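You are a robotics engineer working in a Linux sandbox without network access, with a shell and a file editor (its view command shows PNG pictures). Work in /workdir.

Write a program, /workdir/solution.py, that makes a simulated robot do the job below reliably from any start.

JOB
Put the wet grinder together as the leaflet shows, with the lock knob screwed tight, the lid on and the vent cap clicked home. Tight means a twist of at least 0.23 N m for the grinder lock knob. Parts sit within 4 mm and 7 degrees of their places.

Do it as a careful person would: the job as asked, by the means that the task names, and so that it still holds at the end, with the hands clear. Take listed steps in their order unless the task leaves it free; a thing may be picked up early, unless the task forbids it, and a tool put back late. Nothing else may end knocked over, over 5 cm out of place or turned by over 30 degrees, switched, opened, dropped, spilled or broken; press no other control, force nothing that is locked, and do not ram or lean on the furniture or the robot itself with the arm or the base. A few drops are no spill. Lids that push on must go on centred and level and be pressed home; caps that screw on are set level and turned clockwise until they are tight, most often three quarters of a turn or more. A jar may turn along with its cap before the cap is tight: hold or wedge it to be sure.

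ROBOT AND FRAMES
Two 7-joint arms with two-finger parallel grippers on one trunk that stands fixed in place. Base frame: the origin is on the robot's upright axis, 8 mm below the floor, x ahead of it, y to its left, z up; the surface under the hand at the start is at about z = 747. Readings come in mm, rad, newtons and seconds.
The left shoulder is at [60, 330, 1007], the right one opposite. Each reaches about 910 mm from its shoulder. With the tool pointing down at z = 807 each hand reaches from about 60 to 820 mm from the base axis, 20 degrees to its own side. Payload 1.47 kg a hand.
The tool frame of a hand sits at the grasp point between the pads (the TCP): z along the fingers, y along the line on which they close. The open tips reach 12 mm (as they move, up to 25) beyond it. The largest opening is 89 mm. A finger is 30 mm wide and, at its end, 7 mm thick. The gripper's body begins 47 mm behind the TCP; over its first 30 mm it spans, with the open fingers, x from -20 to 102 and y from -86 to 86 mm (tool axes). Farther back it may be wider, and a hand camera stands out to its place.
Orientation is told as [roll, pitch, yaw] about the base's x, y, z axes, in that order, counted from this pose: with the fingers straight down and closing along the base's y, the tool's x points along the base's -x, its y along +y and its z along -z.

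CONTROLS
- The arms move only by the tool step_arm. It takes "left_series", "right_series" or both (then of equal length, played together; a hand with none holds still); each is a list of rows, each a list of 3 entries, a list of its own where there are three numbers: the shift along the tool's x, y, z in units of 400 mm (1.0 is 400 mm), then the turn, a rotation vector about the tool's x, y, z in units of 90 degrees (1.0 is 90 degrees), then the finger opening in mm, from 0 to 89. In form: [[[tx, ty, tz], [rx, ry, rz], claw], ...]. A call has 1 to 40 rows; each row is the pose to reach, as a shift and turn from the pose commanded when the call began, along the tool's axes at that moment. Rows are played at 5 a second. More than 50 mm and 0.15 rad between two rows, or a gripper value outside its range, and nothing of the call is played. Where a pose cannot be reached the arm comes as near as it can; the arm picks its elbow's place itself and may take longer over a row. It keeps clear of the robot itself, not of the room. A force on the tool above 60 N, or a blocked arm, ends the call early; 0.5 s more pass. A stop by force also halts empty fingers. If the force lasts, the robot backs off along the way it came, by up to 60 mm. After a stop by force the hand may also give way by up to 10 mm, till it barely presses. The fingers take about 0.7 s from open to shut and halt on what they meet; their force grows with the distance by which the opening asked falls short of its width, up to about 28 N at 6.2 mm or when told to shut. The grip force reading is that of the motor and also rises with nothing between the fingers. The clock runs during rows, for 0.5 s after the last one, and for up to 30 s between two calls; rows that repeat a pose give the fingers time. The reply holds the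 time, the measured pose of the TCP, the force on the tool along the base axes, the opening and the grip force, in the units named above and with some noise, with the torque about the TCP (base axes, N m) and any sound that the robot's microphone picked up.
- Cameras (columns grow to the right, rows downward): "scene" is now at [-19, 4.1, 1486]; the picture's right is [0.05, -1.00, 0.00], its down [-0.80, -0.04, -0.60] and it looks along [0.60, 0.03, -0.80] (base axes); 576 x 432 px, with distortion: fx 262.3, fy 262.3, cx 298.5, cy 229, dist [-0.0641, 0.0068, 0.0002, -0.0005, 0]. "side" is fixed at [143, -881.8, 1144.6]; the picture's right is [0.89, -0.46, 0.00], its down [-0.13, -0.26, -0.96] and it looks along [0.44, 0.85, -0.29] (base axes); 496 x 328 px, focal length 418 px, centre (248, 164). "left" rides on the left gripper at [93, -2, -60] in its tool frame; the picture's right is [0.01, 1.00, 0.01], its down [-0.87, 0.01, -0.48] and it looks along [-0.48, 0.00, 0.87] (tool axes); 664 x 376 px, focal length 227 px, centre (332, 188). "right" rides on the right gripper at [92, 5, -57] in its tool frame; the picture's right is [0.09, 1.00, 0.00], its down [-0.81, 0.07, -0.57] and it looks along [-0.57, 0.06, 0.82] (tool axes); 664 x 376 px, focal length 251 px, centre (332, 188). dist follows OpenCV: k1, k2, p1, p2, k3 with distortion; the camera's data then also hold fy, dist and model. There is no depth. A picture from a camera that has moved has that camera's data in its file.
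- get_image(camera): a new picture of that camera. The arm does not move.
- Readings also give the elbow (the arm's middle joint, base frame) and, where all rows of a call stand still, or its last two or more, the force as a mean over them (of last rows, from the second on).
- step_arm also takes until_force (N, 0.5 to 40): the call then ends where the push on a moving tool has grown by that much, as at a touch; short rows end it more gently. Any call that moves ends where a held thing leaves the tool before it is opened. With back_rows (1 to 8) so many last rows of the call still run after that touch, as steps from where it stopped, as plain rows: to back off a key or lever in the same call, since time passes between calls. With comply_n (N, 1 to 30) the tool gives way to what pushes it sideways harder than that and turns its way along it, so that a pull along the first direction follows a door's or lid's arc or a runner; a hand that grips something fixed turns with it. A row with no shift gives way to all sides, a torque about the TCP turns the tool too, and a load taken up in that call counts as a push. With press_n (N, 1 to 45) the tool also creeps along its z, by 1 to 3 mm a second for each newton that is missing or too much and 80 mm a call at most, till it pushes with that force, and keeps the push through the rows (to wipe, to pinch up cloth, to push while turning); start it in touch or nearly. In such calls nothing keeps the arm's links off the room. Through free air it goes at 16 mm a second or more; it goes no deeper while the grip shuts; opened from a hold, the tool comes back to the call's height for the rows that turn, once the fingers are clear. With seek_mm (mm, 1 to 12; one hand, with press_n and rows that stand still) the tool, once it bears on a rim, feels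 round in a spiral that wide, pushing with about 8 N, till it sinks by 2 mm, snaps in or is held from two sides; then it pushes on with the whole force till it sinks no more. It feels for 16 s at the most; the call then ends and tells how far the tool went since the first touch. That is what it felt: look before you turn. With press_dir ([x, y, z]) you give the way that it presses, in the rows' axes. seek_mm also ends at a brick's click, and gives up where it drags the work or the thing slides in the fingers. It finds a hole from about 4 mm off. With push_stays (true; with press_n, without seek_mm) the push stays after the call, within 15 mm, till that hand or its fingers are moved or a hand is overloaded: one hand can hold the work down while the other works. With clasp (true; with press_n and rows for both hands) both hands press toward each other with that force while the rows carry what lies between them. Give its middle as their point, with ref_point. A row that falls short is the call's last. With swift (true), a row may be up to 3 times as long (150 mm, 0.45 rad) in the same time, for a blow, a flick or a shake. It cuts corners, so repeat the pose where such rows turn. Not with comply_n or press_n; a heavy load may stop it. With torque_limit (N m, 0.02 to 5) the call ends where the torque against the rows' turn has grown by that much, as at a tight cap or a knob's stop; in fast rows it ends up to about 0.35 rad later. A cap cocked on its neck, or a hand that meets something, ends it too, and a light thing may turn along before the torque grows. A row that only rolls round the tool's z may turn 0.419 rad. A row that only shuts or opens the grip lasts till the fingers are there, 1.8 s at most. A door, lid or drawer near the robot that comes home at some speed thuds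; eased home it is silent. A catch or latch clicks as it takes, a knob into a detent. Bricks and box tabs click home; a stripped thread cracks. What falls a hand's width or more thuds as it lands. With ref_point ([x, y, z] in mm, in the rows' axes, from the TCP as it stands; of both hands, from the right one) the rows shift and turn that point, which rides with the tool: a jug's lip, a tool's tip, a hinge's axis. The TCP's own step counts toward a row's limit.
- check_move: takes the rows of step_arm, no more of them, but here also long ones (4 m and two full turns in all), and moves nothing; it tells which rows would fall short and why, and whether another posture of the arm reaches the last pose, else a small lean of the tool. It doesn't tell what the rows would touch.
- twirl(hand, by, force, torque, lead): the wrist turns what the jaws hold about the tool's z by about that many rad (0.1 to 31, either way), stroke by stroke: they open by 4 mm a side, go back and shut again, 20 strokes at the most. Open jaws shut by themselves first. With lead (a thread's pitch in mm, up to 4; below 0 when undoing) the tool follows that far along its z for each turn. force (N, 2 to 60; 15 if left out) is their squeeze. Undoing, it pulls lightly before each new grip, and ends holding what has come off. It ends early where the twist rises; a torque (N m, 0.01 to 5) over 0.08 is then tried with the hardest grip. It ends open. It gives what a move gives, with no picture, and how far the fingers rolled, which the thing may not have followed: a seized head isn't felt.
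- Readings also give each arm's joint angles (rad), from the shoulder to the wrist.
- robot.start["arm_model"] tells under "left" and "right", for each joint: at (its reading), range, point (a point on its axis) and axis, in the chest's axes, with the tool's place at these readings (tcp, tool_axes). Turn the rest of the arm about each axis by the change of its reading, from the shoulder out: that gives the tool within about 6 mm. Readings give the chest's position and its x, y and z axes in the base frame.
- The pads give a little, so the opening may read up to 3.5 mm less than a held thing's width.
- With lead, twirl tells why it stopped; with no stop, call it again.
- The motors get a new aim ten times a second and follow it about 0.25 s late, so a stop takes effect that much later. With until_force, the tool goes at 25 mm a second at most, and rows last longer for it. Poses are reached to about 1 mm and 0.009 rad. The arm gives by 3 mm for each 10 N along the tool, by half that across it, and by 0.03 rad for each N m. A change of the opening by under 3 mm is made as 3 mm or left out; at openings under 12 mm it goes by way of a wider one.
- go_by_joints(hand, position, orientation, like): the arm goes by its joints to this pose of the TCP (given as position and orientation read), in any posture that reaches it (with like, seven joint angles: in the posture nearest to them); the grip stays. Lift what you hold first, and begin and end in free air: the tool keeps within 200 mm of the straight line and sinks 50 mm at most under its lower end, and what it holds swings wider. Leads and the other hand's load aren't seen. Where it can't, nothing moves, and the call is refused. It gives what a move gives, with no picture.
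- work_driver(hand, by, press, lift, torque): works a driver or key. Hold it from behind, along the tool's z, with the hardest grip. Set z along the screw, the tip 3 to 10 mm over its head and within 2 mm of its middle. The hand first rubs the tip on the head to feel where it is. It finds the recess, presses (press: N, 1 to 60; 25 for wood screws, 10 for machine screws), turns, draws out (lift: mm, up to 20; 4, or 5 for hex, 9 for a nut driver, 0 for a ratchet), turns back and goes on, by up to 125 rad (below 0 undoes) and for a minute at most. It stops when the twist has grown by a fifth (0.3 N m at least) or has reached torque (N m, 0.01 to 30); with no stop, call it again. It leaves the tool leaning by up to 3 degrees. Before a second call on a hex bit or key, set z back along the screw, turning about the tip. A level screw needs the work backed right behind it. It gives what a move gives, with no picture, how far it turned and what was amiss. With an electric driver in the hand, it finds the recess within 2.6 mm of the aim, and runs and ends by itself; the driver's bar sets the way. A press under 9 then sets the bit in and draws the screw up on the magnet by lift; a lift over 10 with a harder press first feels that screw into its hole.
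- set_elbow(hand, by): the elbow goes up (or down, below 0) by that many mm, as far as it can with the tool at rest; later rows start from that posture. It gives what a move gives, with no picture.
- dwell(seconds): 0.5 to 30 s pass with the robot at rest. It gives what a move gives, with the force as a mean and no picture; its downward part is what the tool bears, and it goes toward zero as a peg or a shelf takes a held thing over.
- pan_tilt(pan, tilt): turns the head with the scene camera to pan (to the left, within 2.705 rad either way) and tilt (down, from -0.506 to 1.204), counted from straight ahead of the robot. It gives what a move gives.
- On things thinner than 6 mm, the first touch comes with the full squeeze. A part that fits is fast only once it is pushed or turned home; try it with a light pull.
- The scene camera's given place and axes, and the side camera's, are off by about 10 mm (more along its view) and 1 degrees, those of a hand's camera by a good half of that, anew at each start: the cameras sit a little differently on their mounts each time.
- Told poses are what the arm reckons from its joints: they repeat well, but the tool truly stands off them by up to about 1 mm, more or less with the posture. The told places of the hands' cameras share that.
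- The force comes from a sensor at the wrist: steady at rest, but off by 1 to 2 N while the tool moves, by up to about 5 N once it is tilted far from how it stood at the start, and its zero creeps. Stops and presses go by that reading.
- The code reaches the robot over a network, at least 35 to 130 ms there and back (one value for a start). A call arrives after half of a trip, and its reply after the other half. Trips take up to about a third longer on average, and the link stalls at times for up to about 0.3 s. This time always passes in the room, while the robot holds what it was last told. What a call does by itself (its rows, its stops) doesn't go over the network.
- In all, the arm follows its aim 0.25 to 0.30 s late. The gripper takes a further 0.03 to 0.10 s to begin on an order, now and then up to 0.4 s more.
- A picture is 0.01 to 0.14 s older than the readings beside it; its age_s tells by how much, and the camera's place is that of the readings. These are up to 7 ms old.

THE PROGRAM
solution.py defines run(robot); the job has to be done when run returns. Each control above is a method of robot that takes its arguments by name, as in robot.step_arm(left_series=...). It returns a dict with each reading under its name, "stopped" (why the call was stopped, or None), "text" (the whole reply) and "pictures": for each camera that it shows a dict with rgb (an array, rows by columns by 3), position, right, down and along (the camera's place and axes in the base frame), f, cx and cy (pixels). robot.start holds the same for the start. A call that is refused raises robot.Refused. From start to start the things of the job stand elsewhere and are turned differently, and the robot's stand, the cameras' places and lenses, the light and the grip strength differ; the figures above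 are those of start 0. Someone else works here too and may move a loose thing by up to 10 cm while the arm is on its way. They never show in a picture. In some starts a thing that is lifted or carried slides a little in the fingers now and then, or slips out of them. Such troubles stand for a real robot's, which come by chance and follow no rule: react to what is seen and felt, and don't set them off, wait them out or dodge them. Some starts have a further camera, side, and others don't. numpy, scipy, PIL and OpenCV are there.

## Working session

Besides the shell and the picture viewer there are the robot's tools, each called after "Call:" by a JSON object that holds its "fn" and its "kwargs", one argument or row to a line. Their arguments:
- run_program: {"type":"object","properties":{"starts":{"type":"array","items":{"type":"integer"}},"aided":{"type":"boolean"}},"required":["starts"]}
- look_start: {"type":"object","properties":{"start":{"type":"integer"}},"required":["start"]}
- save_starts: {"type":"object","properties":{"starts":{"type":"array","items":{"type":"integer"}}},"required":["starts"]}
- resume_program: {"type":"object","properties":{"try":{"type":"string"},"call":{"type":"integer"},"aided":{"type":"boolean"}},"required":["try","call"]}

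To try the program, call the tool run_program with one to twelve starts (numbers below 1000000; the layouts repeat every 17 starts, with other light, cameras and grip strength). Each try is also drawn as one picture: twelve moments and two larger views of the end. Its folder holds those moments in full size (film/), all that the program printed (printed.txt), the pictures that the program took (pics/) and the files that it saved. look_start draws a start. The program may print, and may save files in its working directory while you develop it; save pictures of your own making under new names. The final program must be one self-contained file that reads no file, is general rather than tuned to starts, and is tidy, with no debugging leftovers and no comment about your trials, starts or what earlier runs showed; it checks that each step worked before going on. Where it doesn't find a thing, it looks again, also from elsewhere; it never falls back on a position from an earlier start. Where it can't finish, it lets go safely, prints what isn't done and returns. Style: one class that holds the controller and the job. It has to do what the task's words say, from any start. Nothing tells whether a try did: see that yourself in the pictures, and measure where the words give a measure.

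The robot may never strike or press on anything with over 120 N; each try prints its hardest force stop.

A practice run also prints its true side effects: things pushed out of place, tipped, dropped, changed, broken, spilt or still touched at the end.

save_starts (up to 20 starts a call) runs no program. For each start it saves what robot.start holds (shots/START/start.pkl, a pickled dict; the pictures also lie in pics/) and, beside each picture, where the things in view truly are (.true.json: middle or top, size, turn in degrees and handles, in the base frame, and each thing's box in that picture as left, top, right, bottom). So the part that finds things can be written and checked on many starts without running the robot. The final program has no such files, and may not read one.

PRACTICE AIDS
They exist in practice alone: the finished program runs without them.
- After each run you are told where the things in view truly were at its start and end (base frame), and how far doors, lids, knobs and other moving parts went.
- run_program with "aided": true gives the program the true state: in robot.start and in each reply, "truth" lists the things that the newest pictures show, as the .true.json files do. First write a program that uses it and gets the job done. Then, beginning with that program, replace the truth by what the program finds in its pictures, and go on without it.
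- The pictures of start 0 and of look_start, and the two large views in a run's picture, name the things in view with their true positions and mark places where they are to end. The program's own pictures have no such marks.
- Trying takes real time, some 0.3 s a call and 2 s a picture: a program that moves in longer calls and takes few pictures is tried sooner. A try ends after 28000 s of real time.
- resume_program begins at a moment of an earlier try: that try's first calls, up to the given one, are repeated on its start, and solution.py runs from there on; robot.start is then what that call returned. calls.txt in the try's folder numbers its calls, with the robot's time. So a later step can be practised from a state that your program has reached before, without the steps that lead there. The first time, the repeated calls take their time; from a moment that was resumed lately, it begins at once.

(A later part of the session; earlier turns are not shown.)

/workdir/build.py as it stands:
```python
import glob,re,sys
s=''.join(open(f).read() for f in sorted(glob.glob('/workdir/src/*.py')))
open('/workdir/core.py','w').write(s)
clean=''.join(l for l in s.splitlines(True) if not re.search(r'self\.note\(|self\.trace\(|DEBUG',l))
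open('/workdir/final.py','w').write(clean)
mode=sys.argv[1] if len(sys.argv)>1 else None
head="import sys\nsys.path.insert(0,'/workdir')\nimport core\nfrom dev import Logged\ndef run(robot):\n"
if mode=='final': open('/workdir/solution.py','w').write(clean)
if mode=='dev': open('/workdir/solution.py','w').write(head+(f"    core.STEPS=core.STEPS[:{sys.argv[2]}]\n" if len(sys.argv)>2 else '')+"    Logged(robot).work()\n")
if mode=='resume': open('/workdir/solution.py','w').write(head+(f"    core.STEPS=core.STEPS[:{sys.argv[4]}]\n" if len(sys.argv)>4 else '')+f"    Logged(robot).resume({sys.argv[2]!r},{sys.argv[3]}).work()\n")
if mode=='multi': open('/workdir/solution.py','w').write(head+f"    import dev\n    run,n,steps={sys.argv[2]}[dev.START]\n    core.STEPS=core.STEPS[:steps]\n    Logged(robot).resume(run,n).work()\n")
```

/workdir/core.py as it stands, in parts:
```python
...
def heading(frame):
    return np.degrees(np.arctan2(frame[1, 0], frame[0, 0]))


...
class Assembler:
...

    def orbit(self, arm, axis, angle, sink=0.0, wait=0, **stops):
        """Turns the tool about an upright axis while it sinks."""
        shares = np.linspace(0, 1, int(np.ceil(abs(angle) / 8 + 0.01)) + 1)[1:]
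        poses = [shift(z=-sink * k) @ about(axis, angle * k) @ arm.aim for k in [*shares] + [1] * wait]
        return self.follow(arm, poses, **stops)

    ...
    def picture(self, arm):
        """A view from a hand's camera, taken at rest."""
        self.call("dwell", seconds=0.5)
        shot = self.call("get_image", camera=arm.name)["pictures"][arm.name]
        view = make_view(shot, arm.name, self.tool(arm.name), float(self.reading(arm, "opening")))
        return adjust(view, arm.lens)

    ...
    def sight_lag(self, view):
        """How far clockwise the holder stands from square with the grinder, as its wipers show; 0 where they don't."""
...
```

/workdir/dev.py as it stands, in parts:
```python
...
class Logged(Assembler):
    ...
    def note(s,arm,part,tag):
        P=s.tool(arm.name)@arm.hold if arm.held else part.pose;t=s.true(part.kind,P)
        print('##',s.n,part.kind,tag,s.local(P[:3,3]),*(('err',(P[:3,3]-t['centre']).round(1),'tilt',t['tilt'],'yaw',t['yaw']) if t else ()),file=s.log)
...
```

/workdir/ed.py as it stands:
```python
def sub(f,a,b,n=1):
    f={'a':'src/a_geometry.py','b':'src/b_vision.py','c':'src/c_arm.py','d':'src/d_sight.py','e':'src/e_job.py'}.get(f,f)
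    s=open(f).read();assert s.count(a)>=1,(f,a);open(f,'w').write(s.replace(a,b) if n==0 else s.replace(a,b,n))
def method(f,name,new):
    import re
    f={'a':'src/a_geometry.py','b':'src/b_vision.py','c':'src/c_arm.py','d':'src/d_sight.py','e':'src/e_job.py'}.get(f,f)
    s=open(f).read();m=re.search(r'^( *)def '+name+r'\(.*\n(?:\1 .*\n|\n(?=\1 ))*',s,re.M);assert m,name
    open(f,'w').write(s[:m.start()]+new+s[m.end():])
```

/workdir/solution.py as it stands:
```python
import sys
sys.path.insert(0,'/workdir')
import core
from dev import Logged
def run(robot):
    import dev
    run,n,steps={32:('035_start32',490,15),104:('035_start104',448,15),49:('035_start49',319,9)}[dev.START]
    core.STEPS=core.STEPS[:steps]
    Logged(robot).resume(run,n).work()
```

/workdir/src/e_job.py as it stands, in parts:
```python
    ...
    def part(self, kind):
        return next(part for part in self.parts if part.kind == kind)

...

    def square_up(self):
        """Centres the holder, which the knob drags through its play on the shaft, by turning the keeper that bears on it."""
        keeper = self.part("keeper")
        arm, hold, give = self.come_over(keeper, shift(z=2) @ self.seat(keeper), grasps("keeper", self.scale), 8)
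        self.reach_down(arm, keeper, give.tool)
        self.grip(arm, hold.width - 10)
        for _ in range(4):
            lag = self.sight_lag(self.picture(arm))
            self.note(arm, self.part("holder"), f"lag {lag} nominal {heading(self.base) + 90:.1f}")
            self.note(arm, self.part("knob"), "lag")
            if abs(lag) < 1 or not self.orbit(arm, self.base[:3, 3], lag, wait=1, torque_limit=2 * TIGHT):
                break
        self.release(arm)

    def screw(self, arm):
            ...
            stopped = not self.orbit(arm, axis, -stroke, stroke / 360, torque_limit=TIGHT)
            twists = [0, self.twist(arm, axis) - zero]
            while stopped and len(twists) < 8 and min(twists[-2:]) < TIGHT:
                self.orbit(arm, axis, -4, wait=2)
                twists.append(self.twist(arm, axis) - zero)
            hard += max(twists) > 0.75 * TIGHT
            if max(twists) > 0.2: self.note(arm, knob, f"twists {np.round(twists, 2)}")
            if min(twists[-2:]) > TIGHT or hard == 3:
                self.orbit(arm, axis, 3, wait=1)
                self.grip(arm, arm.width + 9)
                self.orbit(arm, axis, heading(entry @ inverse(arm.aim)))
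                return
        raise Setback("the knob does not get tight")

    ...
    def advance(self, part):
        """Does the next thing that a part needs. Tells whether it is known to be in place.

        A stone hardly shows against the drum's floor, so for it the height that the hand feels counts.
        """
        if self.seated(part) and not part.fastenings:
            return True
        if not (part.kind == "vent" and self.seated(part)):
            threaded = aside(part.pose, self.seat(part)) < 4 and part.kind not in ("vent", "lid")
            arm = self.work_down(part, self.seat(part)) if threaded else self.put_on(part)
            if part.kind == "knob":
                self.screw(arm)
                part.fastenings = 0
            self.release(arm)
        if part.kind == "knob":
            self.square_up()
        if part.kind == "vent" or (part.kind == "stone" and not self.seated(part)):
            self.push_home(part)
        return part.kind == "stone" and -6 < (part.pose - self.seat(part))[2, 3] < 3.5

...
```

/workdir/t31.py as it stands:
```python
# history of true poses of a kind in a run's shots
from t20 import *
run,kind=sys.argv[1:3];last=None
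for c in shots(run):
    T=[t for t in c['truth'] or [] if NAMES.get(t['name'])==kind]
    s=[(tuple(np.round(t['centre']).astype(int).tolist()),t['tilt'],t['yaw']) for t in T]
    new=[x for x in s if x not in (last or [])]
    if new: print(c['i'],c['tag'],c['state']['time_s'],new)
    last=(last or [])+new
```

```bash
cd /workdir && grep "^667" runs/037_start32/log.txt | cut -c120-400; grep -B3 -A2 twists runs/037_start32/log.txt | cut -c1-140 | tail -14; for k in holder keeper knob collar; do python t31.py 037_start32 $k | tail -4; done;  python t31.py 036_start32 knob | tail -4; python t31.py 035_start32 knob | tail -8; python t31.py 035_start32 collar | tail -6
```

```text
ue_limit': 0.84} stopped in row 2 (right hand): the torque grew by the amount asked; the commanded pose is  
643 1137.3 step_ r [705.9 -12.7 987.2] az 78 lean 28 roll 0 F [0.0, -0.5, 0.2] [0.04, -0.01, -0.01] o 42.9 0.0   
644 1138.7 step_ r [706.  -12.7 987.1] az 78 lean 28 roll 0 F [-0.2, -0.5, 0.5] [0.02, -0.02, -0.01] o 33.7 28.1   
645 1142.5 step_ r [699.5  -1.8 986.9] az -12 lean 28 roll 0 F [-3.4, -1.3, 0.1] [-0.2, -0.14, 0.39] o 33.3 28.1 {'torque_limit': 0.42}  
## 645 knob twists [0.   0.42] [  0.1   0.9 226.3] err [ 0.7  2.  10.8] tilt 0 yaw -59.0
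646 1143.5 step_ r [700.3  -1.6 986.8] az -12 lean 28 roll -0 F [-0.4, 0.1, -0.1] [-0.02, -0.06, -0.01] o 43.2 0.0   
647 1146.4 step_ r [705.6 -12.3 987.9] az 78 lean 28 roll -0 F [-0.5, 0.4, 0.3] [-0.07, -0.05, -0.03] o 43.2 0.0   
--
650 1150.1 step_ r [704.  -10.4 986.7] az 62 lean 28 roll 0 F [-2.7, 0.0, 2.3] [-0.11, -0.07, -0.33] o 33.3 28.2 {'torque_limit': 0.42} stop
651 1151.2 step_ r [703.6 -10.2 986.7] az 60 lean 28 roll 0 F [2.4, 1.0, 0.6] [-0.14, 0.24, 0.42] o 33.3 28.2   
652 1152.4 step_ r [703.1  -9.7 986.5] az 56 lean 28 roll 0 F [-0.6, -1.0, 1.4] [-0.11, 0.22, 0.47] o 33.3 28.4   
## 652 knob twists [ 0.   -0.33  0.45  0.49] [  0.1   0.9 226.3] err [ 0.7  2.  10.8] tilt 0 yaw -80.0
653 1153.4 step_ r [703.3  -9.9 986.5] az 57 lean 28 roll 0 F [2.5, 2.0, 0.4] [-0.08, 0.43, -0.37] o 33.3 27.5   
654 1154.8 step_ r [703.2 -10.  986.5] az 58 lean 28 roll 0 F [-0.2, 0.1, 0.0] [-0.02, -0.03, -0.02] o 43.2 0.1   
0 knob 869.1 [((708, -5, 882), 0, 81.0)]
3 knob 1172.7 [((708, -5, 882), 0, 79.0)]
4 knob 1183.4 [((708, -5, 882), 0, 80.0)]
13 lid 1286.6 [((708, -5, 882), 0, 83.0)]
0 knob 869.1 [((708, -5, 915), 0, -116.0)]
3 knob 1172.7 [((709, -5, 914), 0, -119.0)]
4 knob 1183.4 [((709, -5, 914), 0, -118.0)]
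13 lid 1286.6 [((709, -5, 915), 0, -114.0)]
2 knob 883.2 [((677, -20, 1023), 0, 121.0)]
3 knob 1172.7 [((708, -5, 963), 0, -79.0)]
4 knob 1183.4 [((708, -5, 963), 0, -78.0)]
13 lid 1286.6 [((708, -5, 963), 0, -74.0)]
0 knob 869.1 [((708, -6, 946), 0, 6.0)]
3 knob 1172.7 [((708, -5, 946), 0, 3.0)]
4 knob 1183.4 [((708, -5, 946), 0, 4.0)]
13 lid 1286.6 [((708, -5, 946), 0, 8.0)]
0 knob 867.7 [((491, -287, 756), 0, -162.0)]
2 knob 881.9 [((677, -19, 1023), 0, 125.0)]
3 knob 1194.7 [((708, -5, 963), 0, -84.0)]
0 survey 9.7 [((491, -287, 756), 0, -162.0)]
71 knob 883.7 [((677, -19, 1022), 0, 125.0)]
72 knob 1151.8 [((708, -5, 963), 0, -67.0)]
73 knob 1154.1 [((708, -5, 963), 0, -62.0)]
74 knob 1156.5 [((708, -5, 963), 0, -58.0)]
75 knob 1159.0 [((708, -5, 963), 0, -54.0)]
85 lid 1285.5 [((708, -5, 963), 0, -56.0)]
68 collar 862.4 [((708, -6, 946), 0, 6.0)]
72 knob 1151.8 [((708, -6, 946), 0, 2.0)]
73 knob 1154.1 [((708, -6, 946), 0, 3.0)]
74 knob 1156.5 [((708, -6, 946), 0, 4.0)]
75 knob 1159.0 [((709, -6, 946), 0, 5.0)]
85 lid 1285.5 [((709, -6, 946), 0, 2.0)]
```

```bash
cd /workdir; python - <<'E'
from ed import *
method('e','square_up','''    def square_up(self, arm, axis):
        """Centres the holder, which tightening drags through its play on the shaft: it follows the knob if that goes slowly."""
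        self.orbit(arm, axis, 2)
        for _ in range(4):
            lag = self.sight_lag(self.picture(arm))
            self.note(arm, self.part("holder"), f"lag {lag} nominal {heading(self.base) + 90:.1f}")
            self.note(arm, self.part("knob"), "lag")
            if lag < 1:
                break
            self.orbit(arm, axis, min(lag, 3), pace=0.08)
''')
sub('e','''        if part.kind == "knob":
            self.square_up()
''','')
sub('e','''                self.orbit(arm, axis, 3, wait=1)
''','''                self.square_up(arm, axis)
''')
sub('c','''    def orbit(self, arm, axis, angle, sink=0.0, wait=0, **stops):
        """Turns the tool about an upright axis while it sinks."""
        shares = np.linspace(0, 1, int(np.ceil(abs(angle) / 8 + 0.01)) + 1)[1:]''','''    def orbit(self, arm, axis, angle, sink=0.0, pace=8.0, wait=0, **stops):
        """Turns the tool about an upright axis, by so many degrees a row, while it sinks."""
        shares = np.linspace(0, 1, int(np.ceil(abs(angle) / pace + 0.01)) + 1)[1:]''')
E
python build.py multi "{32:('035_start32',490,15),104:('035_start104',448,15),49:('035_start49',319,9)}"
```

```text
(no output)
```

Call:
{"fn": "resume_program", "kwargs": {
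  "try": "035_start32",
  "call": 490,
  "aided": true
}}

```text
start 32: the program ran to its end; ended at 1359 s after 310 calls; force stops 0; side effects: none; picture: runs/038_start32/film.png
truly, at the start (base frame, mm): blue shaft seal middle [521.0, 341.0, 750.0], turned 158.0 degrees; black drive coupling middle [511.0, 200.0, 752.0], turned 130.0 degrees; steel grinder drum middle [772.0, 288.0, 790.0], turned 80.0 degrees; red thrust bush middle [453.0, 145.0, 750.0], turned -162.0 degrees; white stone holder middle [447.0, 62.0, 771.0], turned 152.0 degrees; roller stone middle [561.0, 112.0, 775.0], turned -7.0 degrees; blue batter wiper middle [539.0, -83.0, 776.0], turned 180.0 degrees; roller stone middle [549.0, 22.0, 775.0], turned 173.0 degrees; blue batter wiper middle [538.0, -143.0, 776.0], turned 159.0 degrees; yellow keeper disc middle [409.0, -323.0, 749.0], turned -6.0 degrees; pressure spring middle [686.0, -248.0, 754.0], turned 11.0 degrees; brass spring collar middle [639.0, -221.0, 749.0], turned 89.0 degrees; clear grinder lid middle [653.0, -410.0, 766.0], turned -108.0 degrees; grinder lock knob middle [491.0, -287.0, 756.0], turned -162.0 degrees; white vent cap middle [486.0, -195.0, 751.0], turned -79.0 degrees; wet grinder base middle [702.0, -52.0, 854.0], turned -97.0 degrees
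truly, at the end (base frame, mm): steel grinder drum middle [708.0, -5.0, 871.0], turned 16.0 degrees; white stone holder middle [708.0, -5.0, 882.0], turned 82.0 degrees; roller stone middle [701.0, -51.0, 875.0], turned -8.0 degrees; blue batter wiper middle [660.0, 2.0, 878.0], turned 172.0 degrees; roller stone middle [716.0, 40.0, 875.0], turned 170.0 degrees; blue batter wiper middle [756.0, -12.0, 878.0], turned -8.0 degrees; yellow keeper disc middle [709.0, -5.0, 915.0], turned -116.0 degrees; pressure spring middle [709.0, -6.0, 930.0], turned -54.0 degrees; clear grinder lid middle [709.0, -5.0, 931.0], turned -143.0 degrees; grinder lock knob middle [708.0, -5.0, 963.0], turned -30.0 degrees; white vent cap middle [690.0, -151.0, 883.0], turned -41.0 degrees
Trying again: the lid slipped out of the fingers.
Trying again: the lid slipped out of the fingers.
The grinder is put together.
```

```bash
cd /workdir && d=$(ls -d runs/*_start32 | tail -1); echo $d; grep -B2 -A1 " lag " $d/log.txt | sed 's/\[[^]]*\] err.*tilt//' | cut -c1-130
```

```text
runs/038_start32
## 647 knob twists [ 0.   -0.46  0.63  0.62]  0 yaw -35.0
648 1143.6 step_ r [700.6  -4.8 988.1] az 11 lean 28 roll -0 F [-1.0, 0.2, -0.2] [0.23, -0.3, -0.4] o 33.3 28.8   
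## 650 holder lag 1.5 nominal 82.8  0 yaw 81.0
## 650 knob lag  0 yaw -35.0
651 1149.4 step_ r [700.6  -5.  988.1] az 13 lean 28 roll -0 F [-1.2, 0.8, 0.5] [-0.06, 0.21, -0.49] o 33.3 28.5   
## 653 holder lag 1.5 nominal 82.8  0 yaw 81.0
## 653 knob lag  0 yaw -33.0
654 1155.2 step_ r [700.7  -5.2 988.2] az 14 lean 28 roll -0 F [0.9, 0.9, 0.0] [0.1, -0.02, -0.5] o 33.3 27.8   
## 656 holder lag 1.0 nominal 82.8  0 yaw 81.0
## 656 knob lag  0 yaw -32.0
657 1159.8 step_ r [700.8  -5.4 988.2] az 15 lean 28 roll -1 F [0.7, 1.7, -0.1] [0.11, -0.24, -0.34] o 33.3 28.1   
## 659 holder lag 1.0 nominal 82.8  0 yaw 81.0
## 659 knob lag  0 yaw -31.0
660 1164.4 step_ r [700.9  -5.5 988.2] az 16 lean 28 roll -1 F [-2.9, -0.3, 0.9] [-0.01, 0.05, -0.37] o 33.3 27.5   
```

```bash
cd /workdir && ls && wc -l src/*.py && grep -n "def square_up" -A45 src/e_job.py
```

```text
__pycache__
ba.py
build.py
core.py
dev.py
dev_old.py
e1.py
e2.py
e3.py
e4.py
e5.py
e6.py
e7.py
ed.py
fake.py
final.py
final_v1.py
geo.py
k2.py
kin.py
lg.sh
mont.py
noscrew.txt
o1.txt
off.py
opts.txt
ov.py
ov2.py
pics
rect.py
rp.py
runs
shots
sl.py
sm.sh
solution.py
src
st.py
start0
sv.py
t1.py
t10.py
t11.py
t12.py
t13.py
t14.py
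t15.py
t16.py
t2.py
t20.py
t21.py
t22.py
t23.py
t24.py
t25.py
t26.py
t27.py
t28.py
t29.py
t3.py
t30.py
t31.py
t32.py
t33.py
t34.py
t35.py
t36.py
t37.py
t38.py
t39.py
t4.py
t40.py
t41.py
t42.py
t43.py
t44.py
t45.py
t46.py
t47.py
t48.py
t49.py
t5.py
t50.py
t51.py
t52.py
t53.py
t54.py
t55.py
t56.py
t57.py
t6.py
t7.py
t8.py
t9.py
tmp.pkl
tplan.py
tr.py
truthlib.py
v
vlib.py
xlib.py
  377 src/a_geometry.py
  389 src/b_vision.py
  270 src/c_arm.py
  255 src/d_sight.py
  519 src/e_job.py
 1810 total
402:    def square_up(self, arm, axis):
403-        """Centres the holder, which tightening drags through its play on the shaft: it follows the knob if that goes slowly."""
404-        self.orbit(arm, axis, 2)
405-        for _ in range(4):
406-            lag = self.sight_lag(self.picture(arm))
407-            self.note(arm, self.part("holder"), f"lag {lag} nominal {heading(self.base) + 90:.1f}")
408-            self.note(arm, self.part("knob"), "lag")
409-            if lag < 1:
410-                break
411-            self.orbit(arm, axis, min(lag, 3), pace=0.08)
412-
413-    def screw(self, arm):
414-        """Turns the knob, which stands on the thread, clockwise stroke by stroke until it is tight."""
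415-        knob, axis, entry, hard = arm.held, self.base[:3, 3], arm.aim, 0
416-        knob.pose, arm.held = self.tool(arm.name) @ arm.hold, None
417-        start, stroke = self.strokes(arm, knob, axis)
418-        self.nudge(arm, -2.5 * UP)
419-        self.orbit(arm, axis, heading(start @ inverse(arm.aim)))
420-        self.orbit(arm, axis, -stroke, torque_limit=TIGHT)
421-        self.nudge(arm, 2 * UP)
422-        for _ in range(int(9 * 360 / stroke)):
423-            self.glide(arm, arm.aim, claw=arm.width + 9)
424-            self.orbit(arm, axis, heading(start @ inverse(arm.aim)))
425-            arm.aim, start = self.tool(arm.name), shift(z=-stroke / 360) @ start
426-            self.glide(arm, start, wait=1)
427-            zero = self.twist(arm, axis)
428-            if abs(self.grip(arm, 0) - arm.width) > 4:
429-                raise Setback("the knob came off the thread")
430-            stopped = not self.orbit(arm, axis, -stroke, stroke / 360, torque_limit=TIGHT)
431-            twists = [0, self.twist(arm, axis) - zero]
432-            while stopped and len(twists) < 8 and min(twists[-2:]) < TIGHT:
433-                self.orbit(arm, axis, -4, wait=2)
434-                twists.append(self.twist(arm, axis) - zero)
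435-            hard += max(twists) > 0.75 * TIGHT
436-            if max(twists) > 0.2: self.note(arm, knob, f"twists {np.round(twists, 2)}")
437-            if min(twists[-2:]) > TIGHT or hard == 3:
438-                self.square_up(arm, axis)
439-                self.grip(arm, arm.width + 9)
440-                self.orbit(arm, axis, heading(entry @ inverse(arm.aim)))
441-                return
442-        raise Setback("the knob does not get tight")
443-
444-    # The job
445-
446-    def back_off(self):
447-        """Puts back what a hand holds and draws the hands into free air."""
```

```bash
cd /workdir && cat build.py && cat ed.py && cat sm.sh && ls runs 2>/dev/null | tail -30
```

```text
import glob,re,sys
s=''.join(open(f).read() for f in sorted(glob.glob('/workdir/src/*.py')))
open('/workdir/core.py','w').write(s)
clean=''.join(l for l in s.splitlines(True) if not re.search(r'self\.note\(|self\.trace\(|DEBUG',l))
open('/workdir/final.py','w').write(clean)
mode=sys.argv[1] if len(sys.argv)>1 else None
head="import sys\nsys.path.insert(0,'/workdir')\nimport core\nfrom dev import Logged\ndef run(robot):\n"
if mode=='final': open('/workdir/solution.py','w').write(clean)
if mode=='dev': open('/workdir/solution.py','w').write(head+(f"    core.STEPS=core.STEPS[:{sys.argv[2]}]\n" if len(sys.argv)>2 else '')+"    Logged(robot).work()\n")
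if mode=='resume': open('/workdir/solution.py','w').write(head+(f"    core.STEPS=core.STEPS[:{sys.argv[4]}]\n" if len(sys.argv)>4 else '')+f"    Logged(robot).resume({sys.argv[2]!r},{sys.argv[3]}).work()\n")
if mode=='multi': open('/workdir/solution.py','w').write(head+f"    import dev\n    run,n,steps={sys.argv[2]}[dev.START]\n    core.STEPS=core.STEPS[:steps]\n    Logged(robot).resume(run,n).work()\n")
def sub(f,a,b,n=1):
    f={'a':'src/a_geometry.py','b':'src/b_vision.py','c':'src/c_arm.py','d':'src/d_sight.py','e':'src/e_job.py'}.get(f,f)
    s=open(f).read();assert s.count(a)>=1,(f,a);open(f,'w').write(s.replace(a,b) if n==0 else s.replace(a,b,n))
def method(f,name,new):
    import re
    f={'a':'src/a_geometry.py','b':'src/b_vision.py','c':'src/c_arm.py','d':'src/d_sight.py','e':'src/e_job.py'}.get(f,f)
    s=open(f).read();m=re.search(r'^( *)def '+name+r'\(.*\n(?:\1 .*\n|\n(?=\1 ))*',s,re.M);assert m,name
    open(f,'w').write(s[:m.start()]+new+s[m.end():])
#!/bin/bash
# summary of a run (exact dir or prefix with *)
for d in /workdir/runs/$1; do echo "--- $d"; grep -E "^(##|==|REFUSED)" $d/log.txt | sed -n "/${2:-^==}/,\$p" | grep -vE "${3:-lifted}" | sed -E 's/  +/ /g; s/\[ /[/g; s/ \]/]/g; s/^## //' | cut -c1-150; done
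032_start31
032_start32
032_start33
033_start100
033_start101
033_start102
033_start103
033_start104
033_start105
033_start106
033_start107
033_start108
033_start109
033_start110
033_start111
035_start100
035_start103
035_start104
035_start105
035_start106
035_start107
035_start24
035_start32
035_start41
035_start49
035_start66
035_start83
036_start32
037_start32
038_start32
```

```bash
cd /workdir && cat src/a_geometry.py
```

```text
"""Puts a wet grinder together with two arms and their hand cameras.

Lengths are in mm, angles in degrees, forces in N, and poses are 4 x 4 matrices.
Sizes of the grinder are nominal: they are multiplied by a scale that is measured.
The grinder's frame has its origin where the shaft's axis meets the work board,
x away from its front, y away from the motor tower and z up. A part's frame sits
in the middle of its bounding box, with z up as it is mounted.
"""
import itertools
from dataclasses import dataclass, field
from functools import lru_cache
from types import SimpleNamespace as Record

import cv2
import numpy as np
from scipy.optimize import least_squares
from scipy.sparse.csgraph import dijkstra
from scipy.spatial.transform import Rotation

HANDS = ("left", "right")
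PLAN, UP = np.eye(3)[:2], np.eye(3)[2]
WIDE_OPEN, GENTLE, FIRM, TIGHT = 89.0, 7.0, 44.0, 0.42
ROOMY, GRAZING = 1.5, -3.0
LENS = np.array([93.0, 0.0, -59.0])
ROUGH_BOARD, CELL, PLAIN = 753.0, 3.0, 0.1

TABLE, DECK, TOWER_TOP, SOCKET_TOP = -11.3, 51.0, 126.0, 134.0
ROUND_TOP, FLATS_TOP, RIM_TOP, SHAFT_TOP = 152.0, 163.0, 172.3, 218.0
SOCKET_Y = -145.5

# What stands fast in the grinder's frame, as prisms: middle, half sizes, top and corner radius.
FIXTURES = (
    (-81, -35, 900, 1500, TABLE, 0), (-80.2, -37.5, 198, 377, 0, 0),
    (240, -25, 105, 230, 70, 0), (260, -25, 85, 230, 160, 0), (285, -25, 60, 230, 260, 0),
    (0, -46.9, 94, 145.5, DECK, 25), (0, SOCKET_Y, 78, 41, TOWER_TOP, 8), (-3, SOCKET_Y, 79, 41, TOWER_TOP - 10, 8),
    (0, SOCKET_Y, 21.3, 21.3, SOCKET_TOP, 21.3), (0, 0, 7.5, 7.5, FLATS_TOP, 7.5), (0, 0, 3.8, 3.8, SHAFT_TOP, 3.8),
    (-161, -130.5, 28, 9, 13, 0), (-161, -84, 28, 9, 13, 0), (-159, 4, 24, 18, 7, 0), (-159, 101, 24, 18, 7, 0),
)
GROUND, BOARD_ONLY, LEAFLET, CRADLES, THINGS = slice(0, 2), slice(1, 2), slice(2, 5), slice(11, 15), slice(2, None)


@dataclass
class Kind:
    """What is known of one kind of part."""

    half: tuple             # half sizes
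    seat: float             # height of its middle when it is mounted
    hover: float            # height from which it is lowered
    gates: tuple            # heights at which it enters something
    lean: float             # the best lean of the hand that holds it
    dips: tuple             # how deep the fingertips reach from its middle, the best first
    slack: float            # how far above its seat it may be let go if it sticks
    shorts: tuple = (0,)    # heights above its seat from which it slides home by itself
    early: float = 3        # the cost of letting go at the highest of these
    sway: float = 6         # how far it is twisted to and fro under a push
    period: float = 1       # the turn after which it looks the same
    push: float = GENTLE    # the hardest push while it is held
    spare: float = 14       # how much wider than the part the fingers open
    blur: float = 0         # how much too high it may seem on its seat


@dataclass(eq=False)
class Part:
    """What is known of one part at this moment."""

    kind: str
    fastenings: int                               # how many more times it is to be screwed or pressed
    pose: np.ndarray = None
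    home: np.ndarray = None                       # where it was before it went missing
    slot: float = 0
    done: bool = False
    setbacks: int = 0
    decoys: list = field(default_factory=list)    # poses at which it was looked for in vain
    tried: list = field(default_factory=list)     # hands and tool poses of the present attempt
    misses: list = field(default_factory=list)    # those of attempts that failed
    pulls: list = field(default_factory=list)     # the ways along which it was dragged

    @property
    def plain(self):
        """The least score of a fit that is believed. A wiper fits fairly well in wrong poses, too."""
        return PLAIN + (self.kind == "wiper") * max(0, 0.11 - 0.02 * self.setbacks)


KINDS = {
    "seal": Kind((16.9, 16.9, 5.65), 56.8, 240, (223.6, 168.6), 52, (-4,), 95, (0, 70), sway=10, push=22),
    "coupling": Kind((23.5, 23.5, 8.5), 71.0, 243, (226.5, 171.5), 38, (-6.5,), 75, (0, 12, 24, 36, 48, 60), period=30),
    "drum": Kind((88.4, 88.4, 46.1), 125.3, 280, (264.1, 209.1), 32, (-8,), 30, sway=4),
    "bush": Kind((20.7, 20.7, 5.65), 104.0, 240, (223.6, 155.0), 35, (-4,), 48, (14, 21, 28, 36, 45), blur=22),
    "holder": Kind((27.7, 27.7, 27.3), 136.9, 262, (245.3, 200.0, 176.0, 145.0), 30, (0,), 5, sway=3, period=180),
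    "stone": Kind((27.2, 31.0, 31.0), 129.2, 218, (171.5,), 5, (-9, -5), 32, (0, 6, 12, 18, 24, 30), 11, sway=2, period=360),
    "wiper": Kind((30.0, 5.65, 31.5), 132.6, 219, (184.0,), 15, (8, 19), 38, (0, 8, 16, 24, 31, 36), 4.5, sway=2, period=360, spare=8),
    "keeper": Kind((27.2, 27.2, 5.2), 169.2, 240, (223.2,), 30, (-3.7,), 35),
    "spring": Kind((8.5, 8.5, 10.35), 184.7, 245, (228.4,), 28, (-7, 2), 20, (0, 8), blur=9),
    "collar": Kind((13.1, 13.1, 5.2), 200.3, 240, (223.2,), 26, (-3.7,), 10, blur=4),
    "knob": Kind((16.9, 16.9, 12.2), 217.3, 247, (230.2,), 28, (-8,), 11, sway=0, period=45),
    "lid": Kind((91.0, 91.0, 21.6), 185.0, 262, (222.0, 190.0), 32, (9,), 2.5, sway=4, push=10),
    "vent": Kind((23.5, 23.5, 7.5), 137.2, 160, (141.5,), 15, (-3,), 3, sway=3, blur=4),
}

# How parts can topple, as turns about their own axes.
TOPPLED = {"holder": [("x", 90), ("y", 90)], "stone": [("y", -90), ("y", 57)], "spring": [("x", 90)],
           "wiper": [("x", side * angle) for side in (1, -1) for angle in (7, 18, 28, 38, 50, 72, 90, 105)]}

# Holds for a part that has toppled or is hemmed in: width, side, lean, and where the fingers' foremost corner is.
SIDE_HOLDS = {
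    "wiper": [(54.5, 90 * side, lean, (2.75, 4 * side, z)) for side in (1, -1)
              for lean, z in ((0, 14), (16, 19), (32, 25), (45, 27), (55, 29), (90, 48))],
    "spring": [(17, 0, 45, (7, 0, 8)), (17, 0, 57, (7, 0, 10)), (17, 0, 90, (7, 0, 15))],
}

# Holds for a part that lies on one of its faces: width, side, and the middle's x and z.
FLAT_HOLDS = {"wiper": [(width, side + flip, x, z) for flip in (0, 180)
                        for width, side, x, z in ((62, 0, -4, 0), (57.5, 90, 1.25, 0), (47.5, 0, 31, 3.75))]}

# The leaflet's steps, and the sides of the holder that take a part, as angles.
STEPS = ("seal", "coupling", "drum", "bush", "holder", "stone", "stone", "wiper", "wiper",
         "keeper", "spring", "collar", "knob", "vent", "lid")
SLOTS = {"stone": (90, -90), "wiper": (0, 180)}
FASTENINGS = {"knob": 1, "vent": 3}
SEARCH_ORDER = ("drum", "wiper", "wiper", "keeper", "bush", "seal", "lid", "holder", "stone", "stone",
                "coupling", "vent", "knob", "collar", "spring")

# How far a fit may move a part: shifts, turns and scale.
LEVEL, LEANING, TILTED = (5, 5, 0, 0, 0, 8, 0), (5, 5, 0, 1, 0, 8, 0), (5, 5, 1.5, 5, 5, 8, 0)
DEBUG = []


def first(items):
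    return items[0]


def pose(rotation=np.eye(3), position=(0, 0, 0)):
    matrix = np.eye(4)
    matrix[:3, :3], matrix[:3, 3] = rotation, position
    return matrix


def shift(x=0.0, y=0.0, z=0.0):
    return pose(position=(x, y, z))


def turn(axis, angle):
    return pose(Rotation.from_euler(axis, angle, degrees=True).as_matrix())


def about(axis, angle):
    """A turn about an upright axis."""
    return shift(*axis[:2]) @ turn("z", angle) @ shift(*-axis[:2])


def inverse(frame):
    return pose(frame[:3, :3].T, -frame[:3, :3].T @ frame[:3, 3])


def poses_between(start, goal, shares):
    """Poses on the straight way from one pose to another."""
    step = inverse(start) @ goal
    twist = Rotation.from_matrix(step[:3, :3]).as_rotvec()
    return np.array([start @ pose(Rotation.from_rotvec(twist * k).as_matrix(), step[:3, 3] * k) for k in shares])


def apply(frames, points):
    """Points of one frame, or of each of a stack of frames, in the outer frame."""
    return points @ np.swapaxes(frames[..., :3, :3], -1, -2) + frames[..., None, :3, 3]


def unit(vectors):
    return vectors / np.maximum(np.linalg.norm(vectors, axis=-1, keepdims=True), 1e-9)


def angle_between(a, b):
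    return np.degrees(np.arccos(np.clip(unit(a) @ unit(b), -1, 1)))


def distance(a, b):
    return np.linalg.norm(a[:3, 3] - b[:3, 3])


def aside(a, b):
    """The level distance between two poses."""
    return np.linalg.norm(a[:2, 3] - b[:2, 3])


def plumb(a, b):
    """Whether one pose lies straight above or below another."""
    return np.allclose(a[:2], b[:2])


def heading(frame):
    return np.degrees(np.arctan2(frame[1, 0], frame[0, 0]))


def tilt(frame):
    return angle_between(frame[:3, 2], UP)


def attitude(azimuth, lean):
    """A hand that points down, its camera toward the azimuth and its wrist leaning back."""
    return turn("z", azimuth) @ turn("y", -lean) @ turn("x", 180)


def circle(radius, z, count):
    angles = (np.arange(count) + 0.5) * 2 * np.pi / count
    return np.c_[radius * np.cos(angles), radius * np.sin(angles), np.full(count, z)]


def box_points(low, high, spacing):
    axes = [np.linspace(a, b, int(np.ceil(abs(b - a) / spacing)) + 1) for a, b in zip(low, high)]
    grid = np.stack(np.meshgrid(*axes), -1).reshape(-1, 3)
    return grid[(np.isclose(grid, low) | np.isclose(grid, high)).any(1)]


def tip_reach(opening):
    """How far the fingertips stand beyond the tool's origin."""
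    return np.sqrt(54.9 ** 2 - (opening / 2 - 9) ** 2) - 29.9


def finger_pieces(opening):
    """Points on the convex pieces of both fingers, in the tool's frame."""
    y, z = opening / 2, tip_reach(opening)
    knuckle = np.array([0, y + 51 - opening * 0.11, z - 66 - opening * 0.18])
    link = np.linspace((0, y + 15, z - 43), knuckle, 9)
    pieces = [box_points((-15, y, z - 50), (15, y + 7, z), 5.1),
              box_points((-8, y + 7, z - 38), (8, y + 13, z - 13), 6.3),
              box_points((-15, y + 8, z - 56), (15, y + 18, z - 38), 7.6),
              np.vstack([link + (10, 0, 0), link, link - (10, 0, 0)])]
    return pieces + [piece * (1, -1, 1) for piece in pieces]


@lru_cache(maxsize=None)
def hand_points(opening):
    """Points on the skin of a hand with its camera, in the tool's frame."""
    body = box_points((-1, -52, -150), (1, 52, -45), 8)
    body = np.vstack([body * (k, 1, 1) for k in (1, 0.6, 0.2)])
    body = body[(abs(body[:, 0]) == 1) | (body[:, 2] == -45) | (abs(body[:, 1]) == 52)]
    taper = (-45 - body[:, 2]) / 105
    body[:, 0] *= np.where(body[:, 0] > 0, 30 + 8 * taper, 20 + 18 * taper)
    camera = apply(shift(93, 0, -78) @ turn("y", -32), box_points((-19, -20, -17), (19, 20, 17), 8))
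    strut = np.vstack([np.linspace((38, k, -113), (82, k, -86), 9) for k in (-7, 0, 7)])
    back = box_points((-58, -17, -118), (-30, 17, -80), 8)
    palm = box_points((-20, -20, -45), (30, 20, -45), 4)
    return np.vstack([*finger_pieces(opening), body, palm, camera, strut, back]).astype(np.float32)


def prism(frame, half_x, half_y, top, corner=0.0, wall=None):
    """An upright obstacle with a rounded rectangle as its plan, hollow if it has a wall."""
    angle = np.radians(heading(frame))
    axes = np.array([[np.cos(angle), -np.sin(angle)], [np.sin(angle), np.cos(angle)]])
    return Record(middle=frame[:2, 3].copy(), axes=axes, half=np.array([half_x, half_y]),
                  top=top, corner=corner, wall=wall)


def gaps(points, solids, most=60.0):
    """Each point's distance from the nearest solid, negative inside it."""
    flat = points.reshape(-1, 3)
    result = np.full(len(flat), most)
    for solid in solids:
        near = np.flatnonzero(flat[:, 2] < solid.top + most)
        plan = abs((flat[near, :2] - solid.middle) @ solid.axes) - solid.half
        close = np.maximum(plan[:, 0], plan[:, 1]) < most
        near, (u, v) = near[close], plan[close].T + solid.corner
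        side = np.hypot(np.maximum(u, 0), np.maximum(v, 0)) + np.minimum(np.maximum(u, v), 0) - solid.corner
        if solid.wall:
            side = abs(side + solid.wall / 2) - solid.wall / 2
        above = flat[near, 2] - solid.top
        gap = np.hypot(np.maximum(side, 0), np.maximum(above, 0)) + np.minimum(np.maximum(side, above), 0)
        result[near] = np.minimum(result[near], gap)
    return result.reshape(points.shape[:-1])


def forward(arm, joints):
    """Tool poses, joint points and joint axes for rows of joint angles."""
    count = len(joints)
    rotation, offset = np.tile(np.eye(3), (count, 1, 1)), np.zeros((count, 3))
    points, axes = [], []
    for point, axis, angles in zip(arm.points, arm.axes, (joints - arm.at).T):
        points.append(rotation @ point + offset)
        axes.append(rotation @ axis)
        cross, angles = np.cross(np.eye(3), axis), angles[:, None, None]
        rotation = rotation @ (np.eye(3) + np.sin(angles) * cross + (1 - np.cos(angles)) * (cross @ cross))
        offset = points[-1] - rotation @ point
    frames = np.tile(np.eye(4), (count, 1, 1))
    frames[:, :3, :3], frames[:, :3, 3] = rotation, offset
    return frames @ arm.tool, np.stack(points, 1), np.stack(axes, 1)


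def postures(arm, goals):
    """Elbow-up joint angles for tool poses, and whether each pose is well within reach."""
    goals = np.reshape(goals, (-1, 4, 4))
    flange = goals[:, :3, 3] - 247 * goals[:, :3, 2] - arm.points[0]
    bearing = np.arctan2(flange[:, 1], flange[:, 0])
    roll = (bearing - np.arctan2(goals[:, 0, 1], -goals[:, 1, 1]) + np.pi) % (2 * np.pi) - np.pi
    joints = np.tile([0, 0, 0, 1.9, 0, 0.9, 0], (len(goals), 1))
    joints[:, [0, 6]] = np.sign(arm.axes[0, 2]) * np.c_[bearing, roll]
    low, high = arm.limits[:, 0] + (0.2, 0.2, 0.2, 0.45, 0.2, 0.2, 0.2), arm.limits[:, 1] - 0.2
    relax = np.array([0.04, 0, 0.4, 0, 0.12, 0, 0.03])
    for step in range(34):
        frames, points, axes = forward(arm, joints)
        twist = Rotation.from_matrix(goals[:, :3, :3] @ frames[:, :3, :3].transpose(0, 2, 1))
        error = np.c_[(goals[:, :3, 3] - frames[:, :3, 3]) / 300, twist.as_rotvec()]
        columns = np.concatenate([np.cross(axes, frames[:, None, :3, 3] - points) / 300, axes], 2)
        jacobian = columns.transpose(0, 2, 1)
        drift = -relax * joints * (step < 24)
        wanted = error[..., None] - jacobian @ drift[..., None]
        change = drift + (columns @ np.linalg.solve(jacobian @ columns + 0.002 * np.eye(6), wanted))[..., 0]
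        joints = np.clip(joints + change / np.maximum(1, abs(change).max(1, keepdims=True) / 0.4), low, high)
    return joints, np.linalg.norm(error, axis=1) < 0.002


def symmetries(kind):
    """The turns that leave a part as it was."""
    if kind == "wiper":
        return np.array([pose()])
    if kind == "holder":
        return np.array([pose(), turn("z", 180)])
    if kind == "stone":
        return np.array([turn("x", angle) for angle in range(-180, 180, 6)])
    return np.array([turn("z", angle) for angle in range(-180, 180, 15)])


def grasps(kind, scale):
    """Ways to hold a part: the tool's pose in the part's frame, the width, the side it is held from and a cost."""
    spec = KINDS[kind]
    width = {"drum": 22.0, "lid": 51.0}.get(kind, 2 * spec.half[1]) * scale
    sides = {"holder": ((0, 0), (90, 0)),
             "stone": ((0, -2), (0, 5), (180, -6), (180, -14)),
             "wiper": ((0, -4), (0, -14), (180, -6), (180, -16))}.get(kind, ((0, 0),))
    found = []
    for (side, along), lean, dip in itertools.product(sides, sorted({spec.lean, *range(-30, 65, 5)}), spec.dips):
        sign = 1 if lean >= 0 else -1
        rise = min(5.0, 0.22 * (spec.half[2] - dip))
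        behind = sign * min(15.0, rise / max(np.tan(np.radians(abs(lean))), 1e-6))
        corner = shift(along * scale, 0, dip * scale) @ turn("z", side) @ shift(-behind)
        tool = corner @ attitude(0, lean) @ shift(sign * 15, 0, -tip_reach(width))
        cost = ((lean - spec.lean) / 15) ** 2 + abs(along + 4) / 20 + 2 * (dip != spec.dips[0])
        found.append(Record(tool=tool, width=width, side=side, cost=cost))
    for across, side, lean, corner in SIDE_HOLDS.get(kind, ()):
        tool = shift(*np.multiply(corner, scale)) @ attitude(side, lean) @ shift(-15, 0, -tip_reach(across * scale))
        found.append(Record(tool=tool, width=across * scale, side=side, cost=12))
    for (across, side, x, z), face, lean in itertools.product(FLAT_HOLDS.get(kind, ()), (90, -90), (0, 15, 30, 45)):
        corner = shift(x * scale, 0, z * scale) @ turn("x", face) @ turn("z", side) @ shift(lean / 3 - 15, 0, -4.5)
        tool = corner @ attitude(0, lean) @ shift(15, 0, -tip_reach(across * scale))
        found.append(Record(tool=tool, width=across * scale, side=None, cost=12 + lean / 15 + abs(x) / 5))
    return found


def toppled(kind, frame):
    return abs(frame[2, 0]) > 0.5 if kind == "stone" else tilt(frame) > 15


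def righted(kind, frame):
    """A pose without the slight lean of a wiper, which the fingers take out as they shut on its top."""
    if kind != "wiper" or tilt(frame) > 10:
        return frame
    return shift(*apply(frame, 25 * UP)[0, :2], frame[2, 3]) @ turn("z", heading(frame))


def mismatch(kind, a, b):
    """How far two poses of a part differ, counting a degree as half a millimetre."""
    axes = {"stone": [0], "wiper": [0, 2], "holder": [0, 2]}.get(kind, [2])
    return max(distance(a, b), *(angle_between(a[:3, k], b[:3, k]) / 2 for k in axes))


def unspun(kind, frame, earlier):
    """A pose of a round part without its spin against an earlier pose."""
    if kind in ("holder", "wiper"):
        return frame
    axis = 0 if kind == "stone" else 2
    return pose(Rotation.align_vectors(frame[:3, axis], earlier[:3, axis])[0].as_matrix() @ earlier[:3, :3], frame[:3, 3])


class Setback(Exception):
    """A step did not work."""


class Hemmed(Setback):
    """The fingers can't get round a part."""
```

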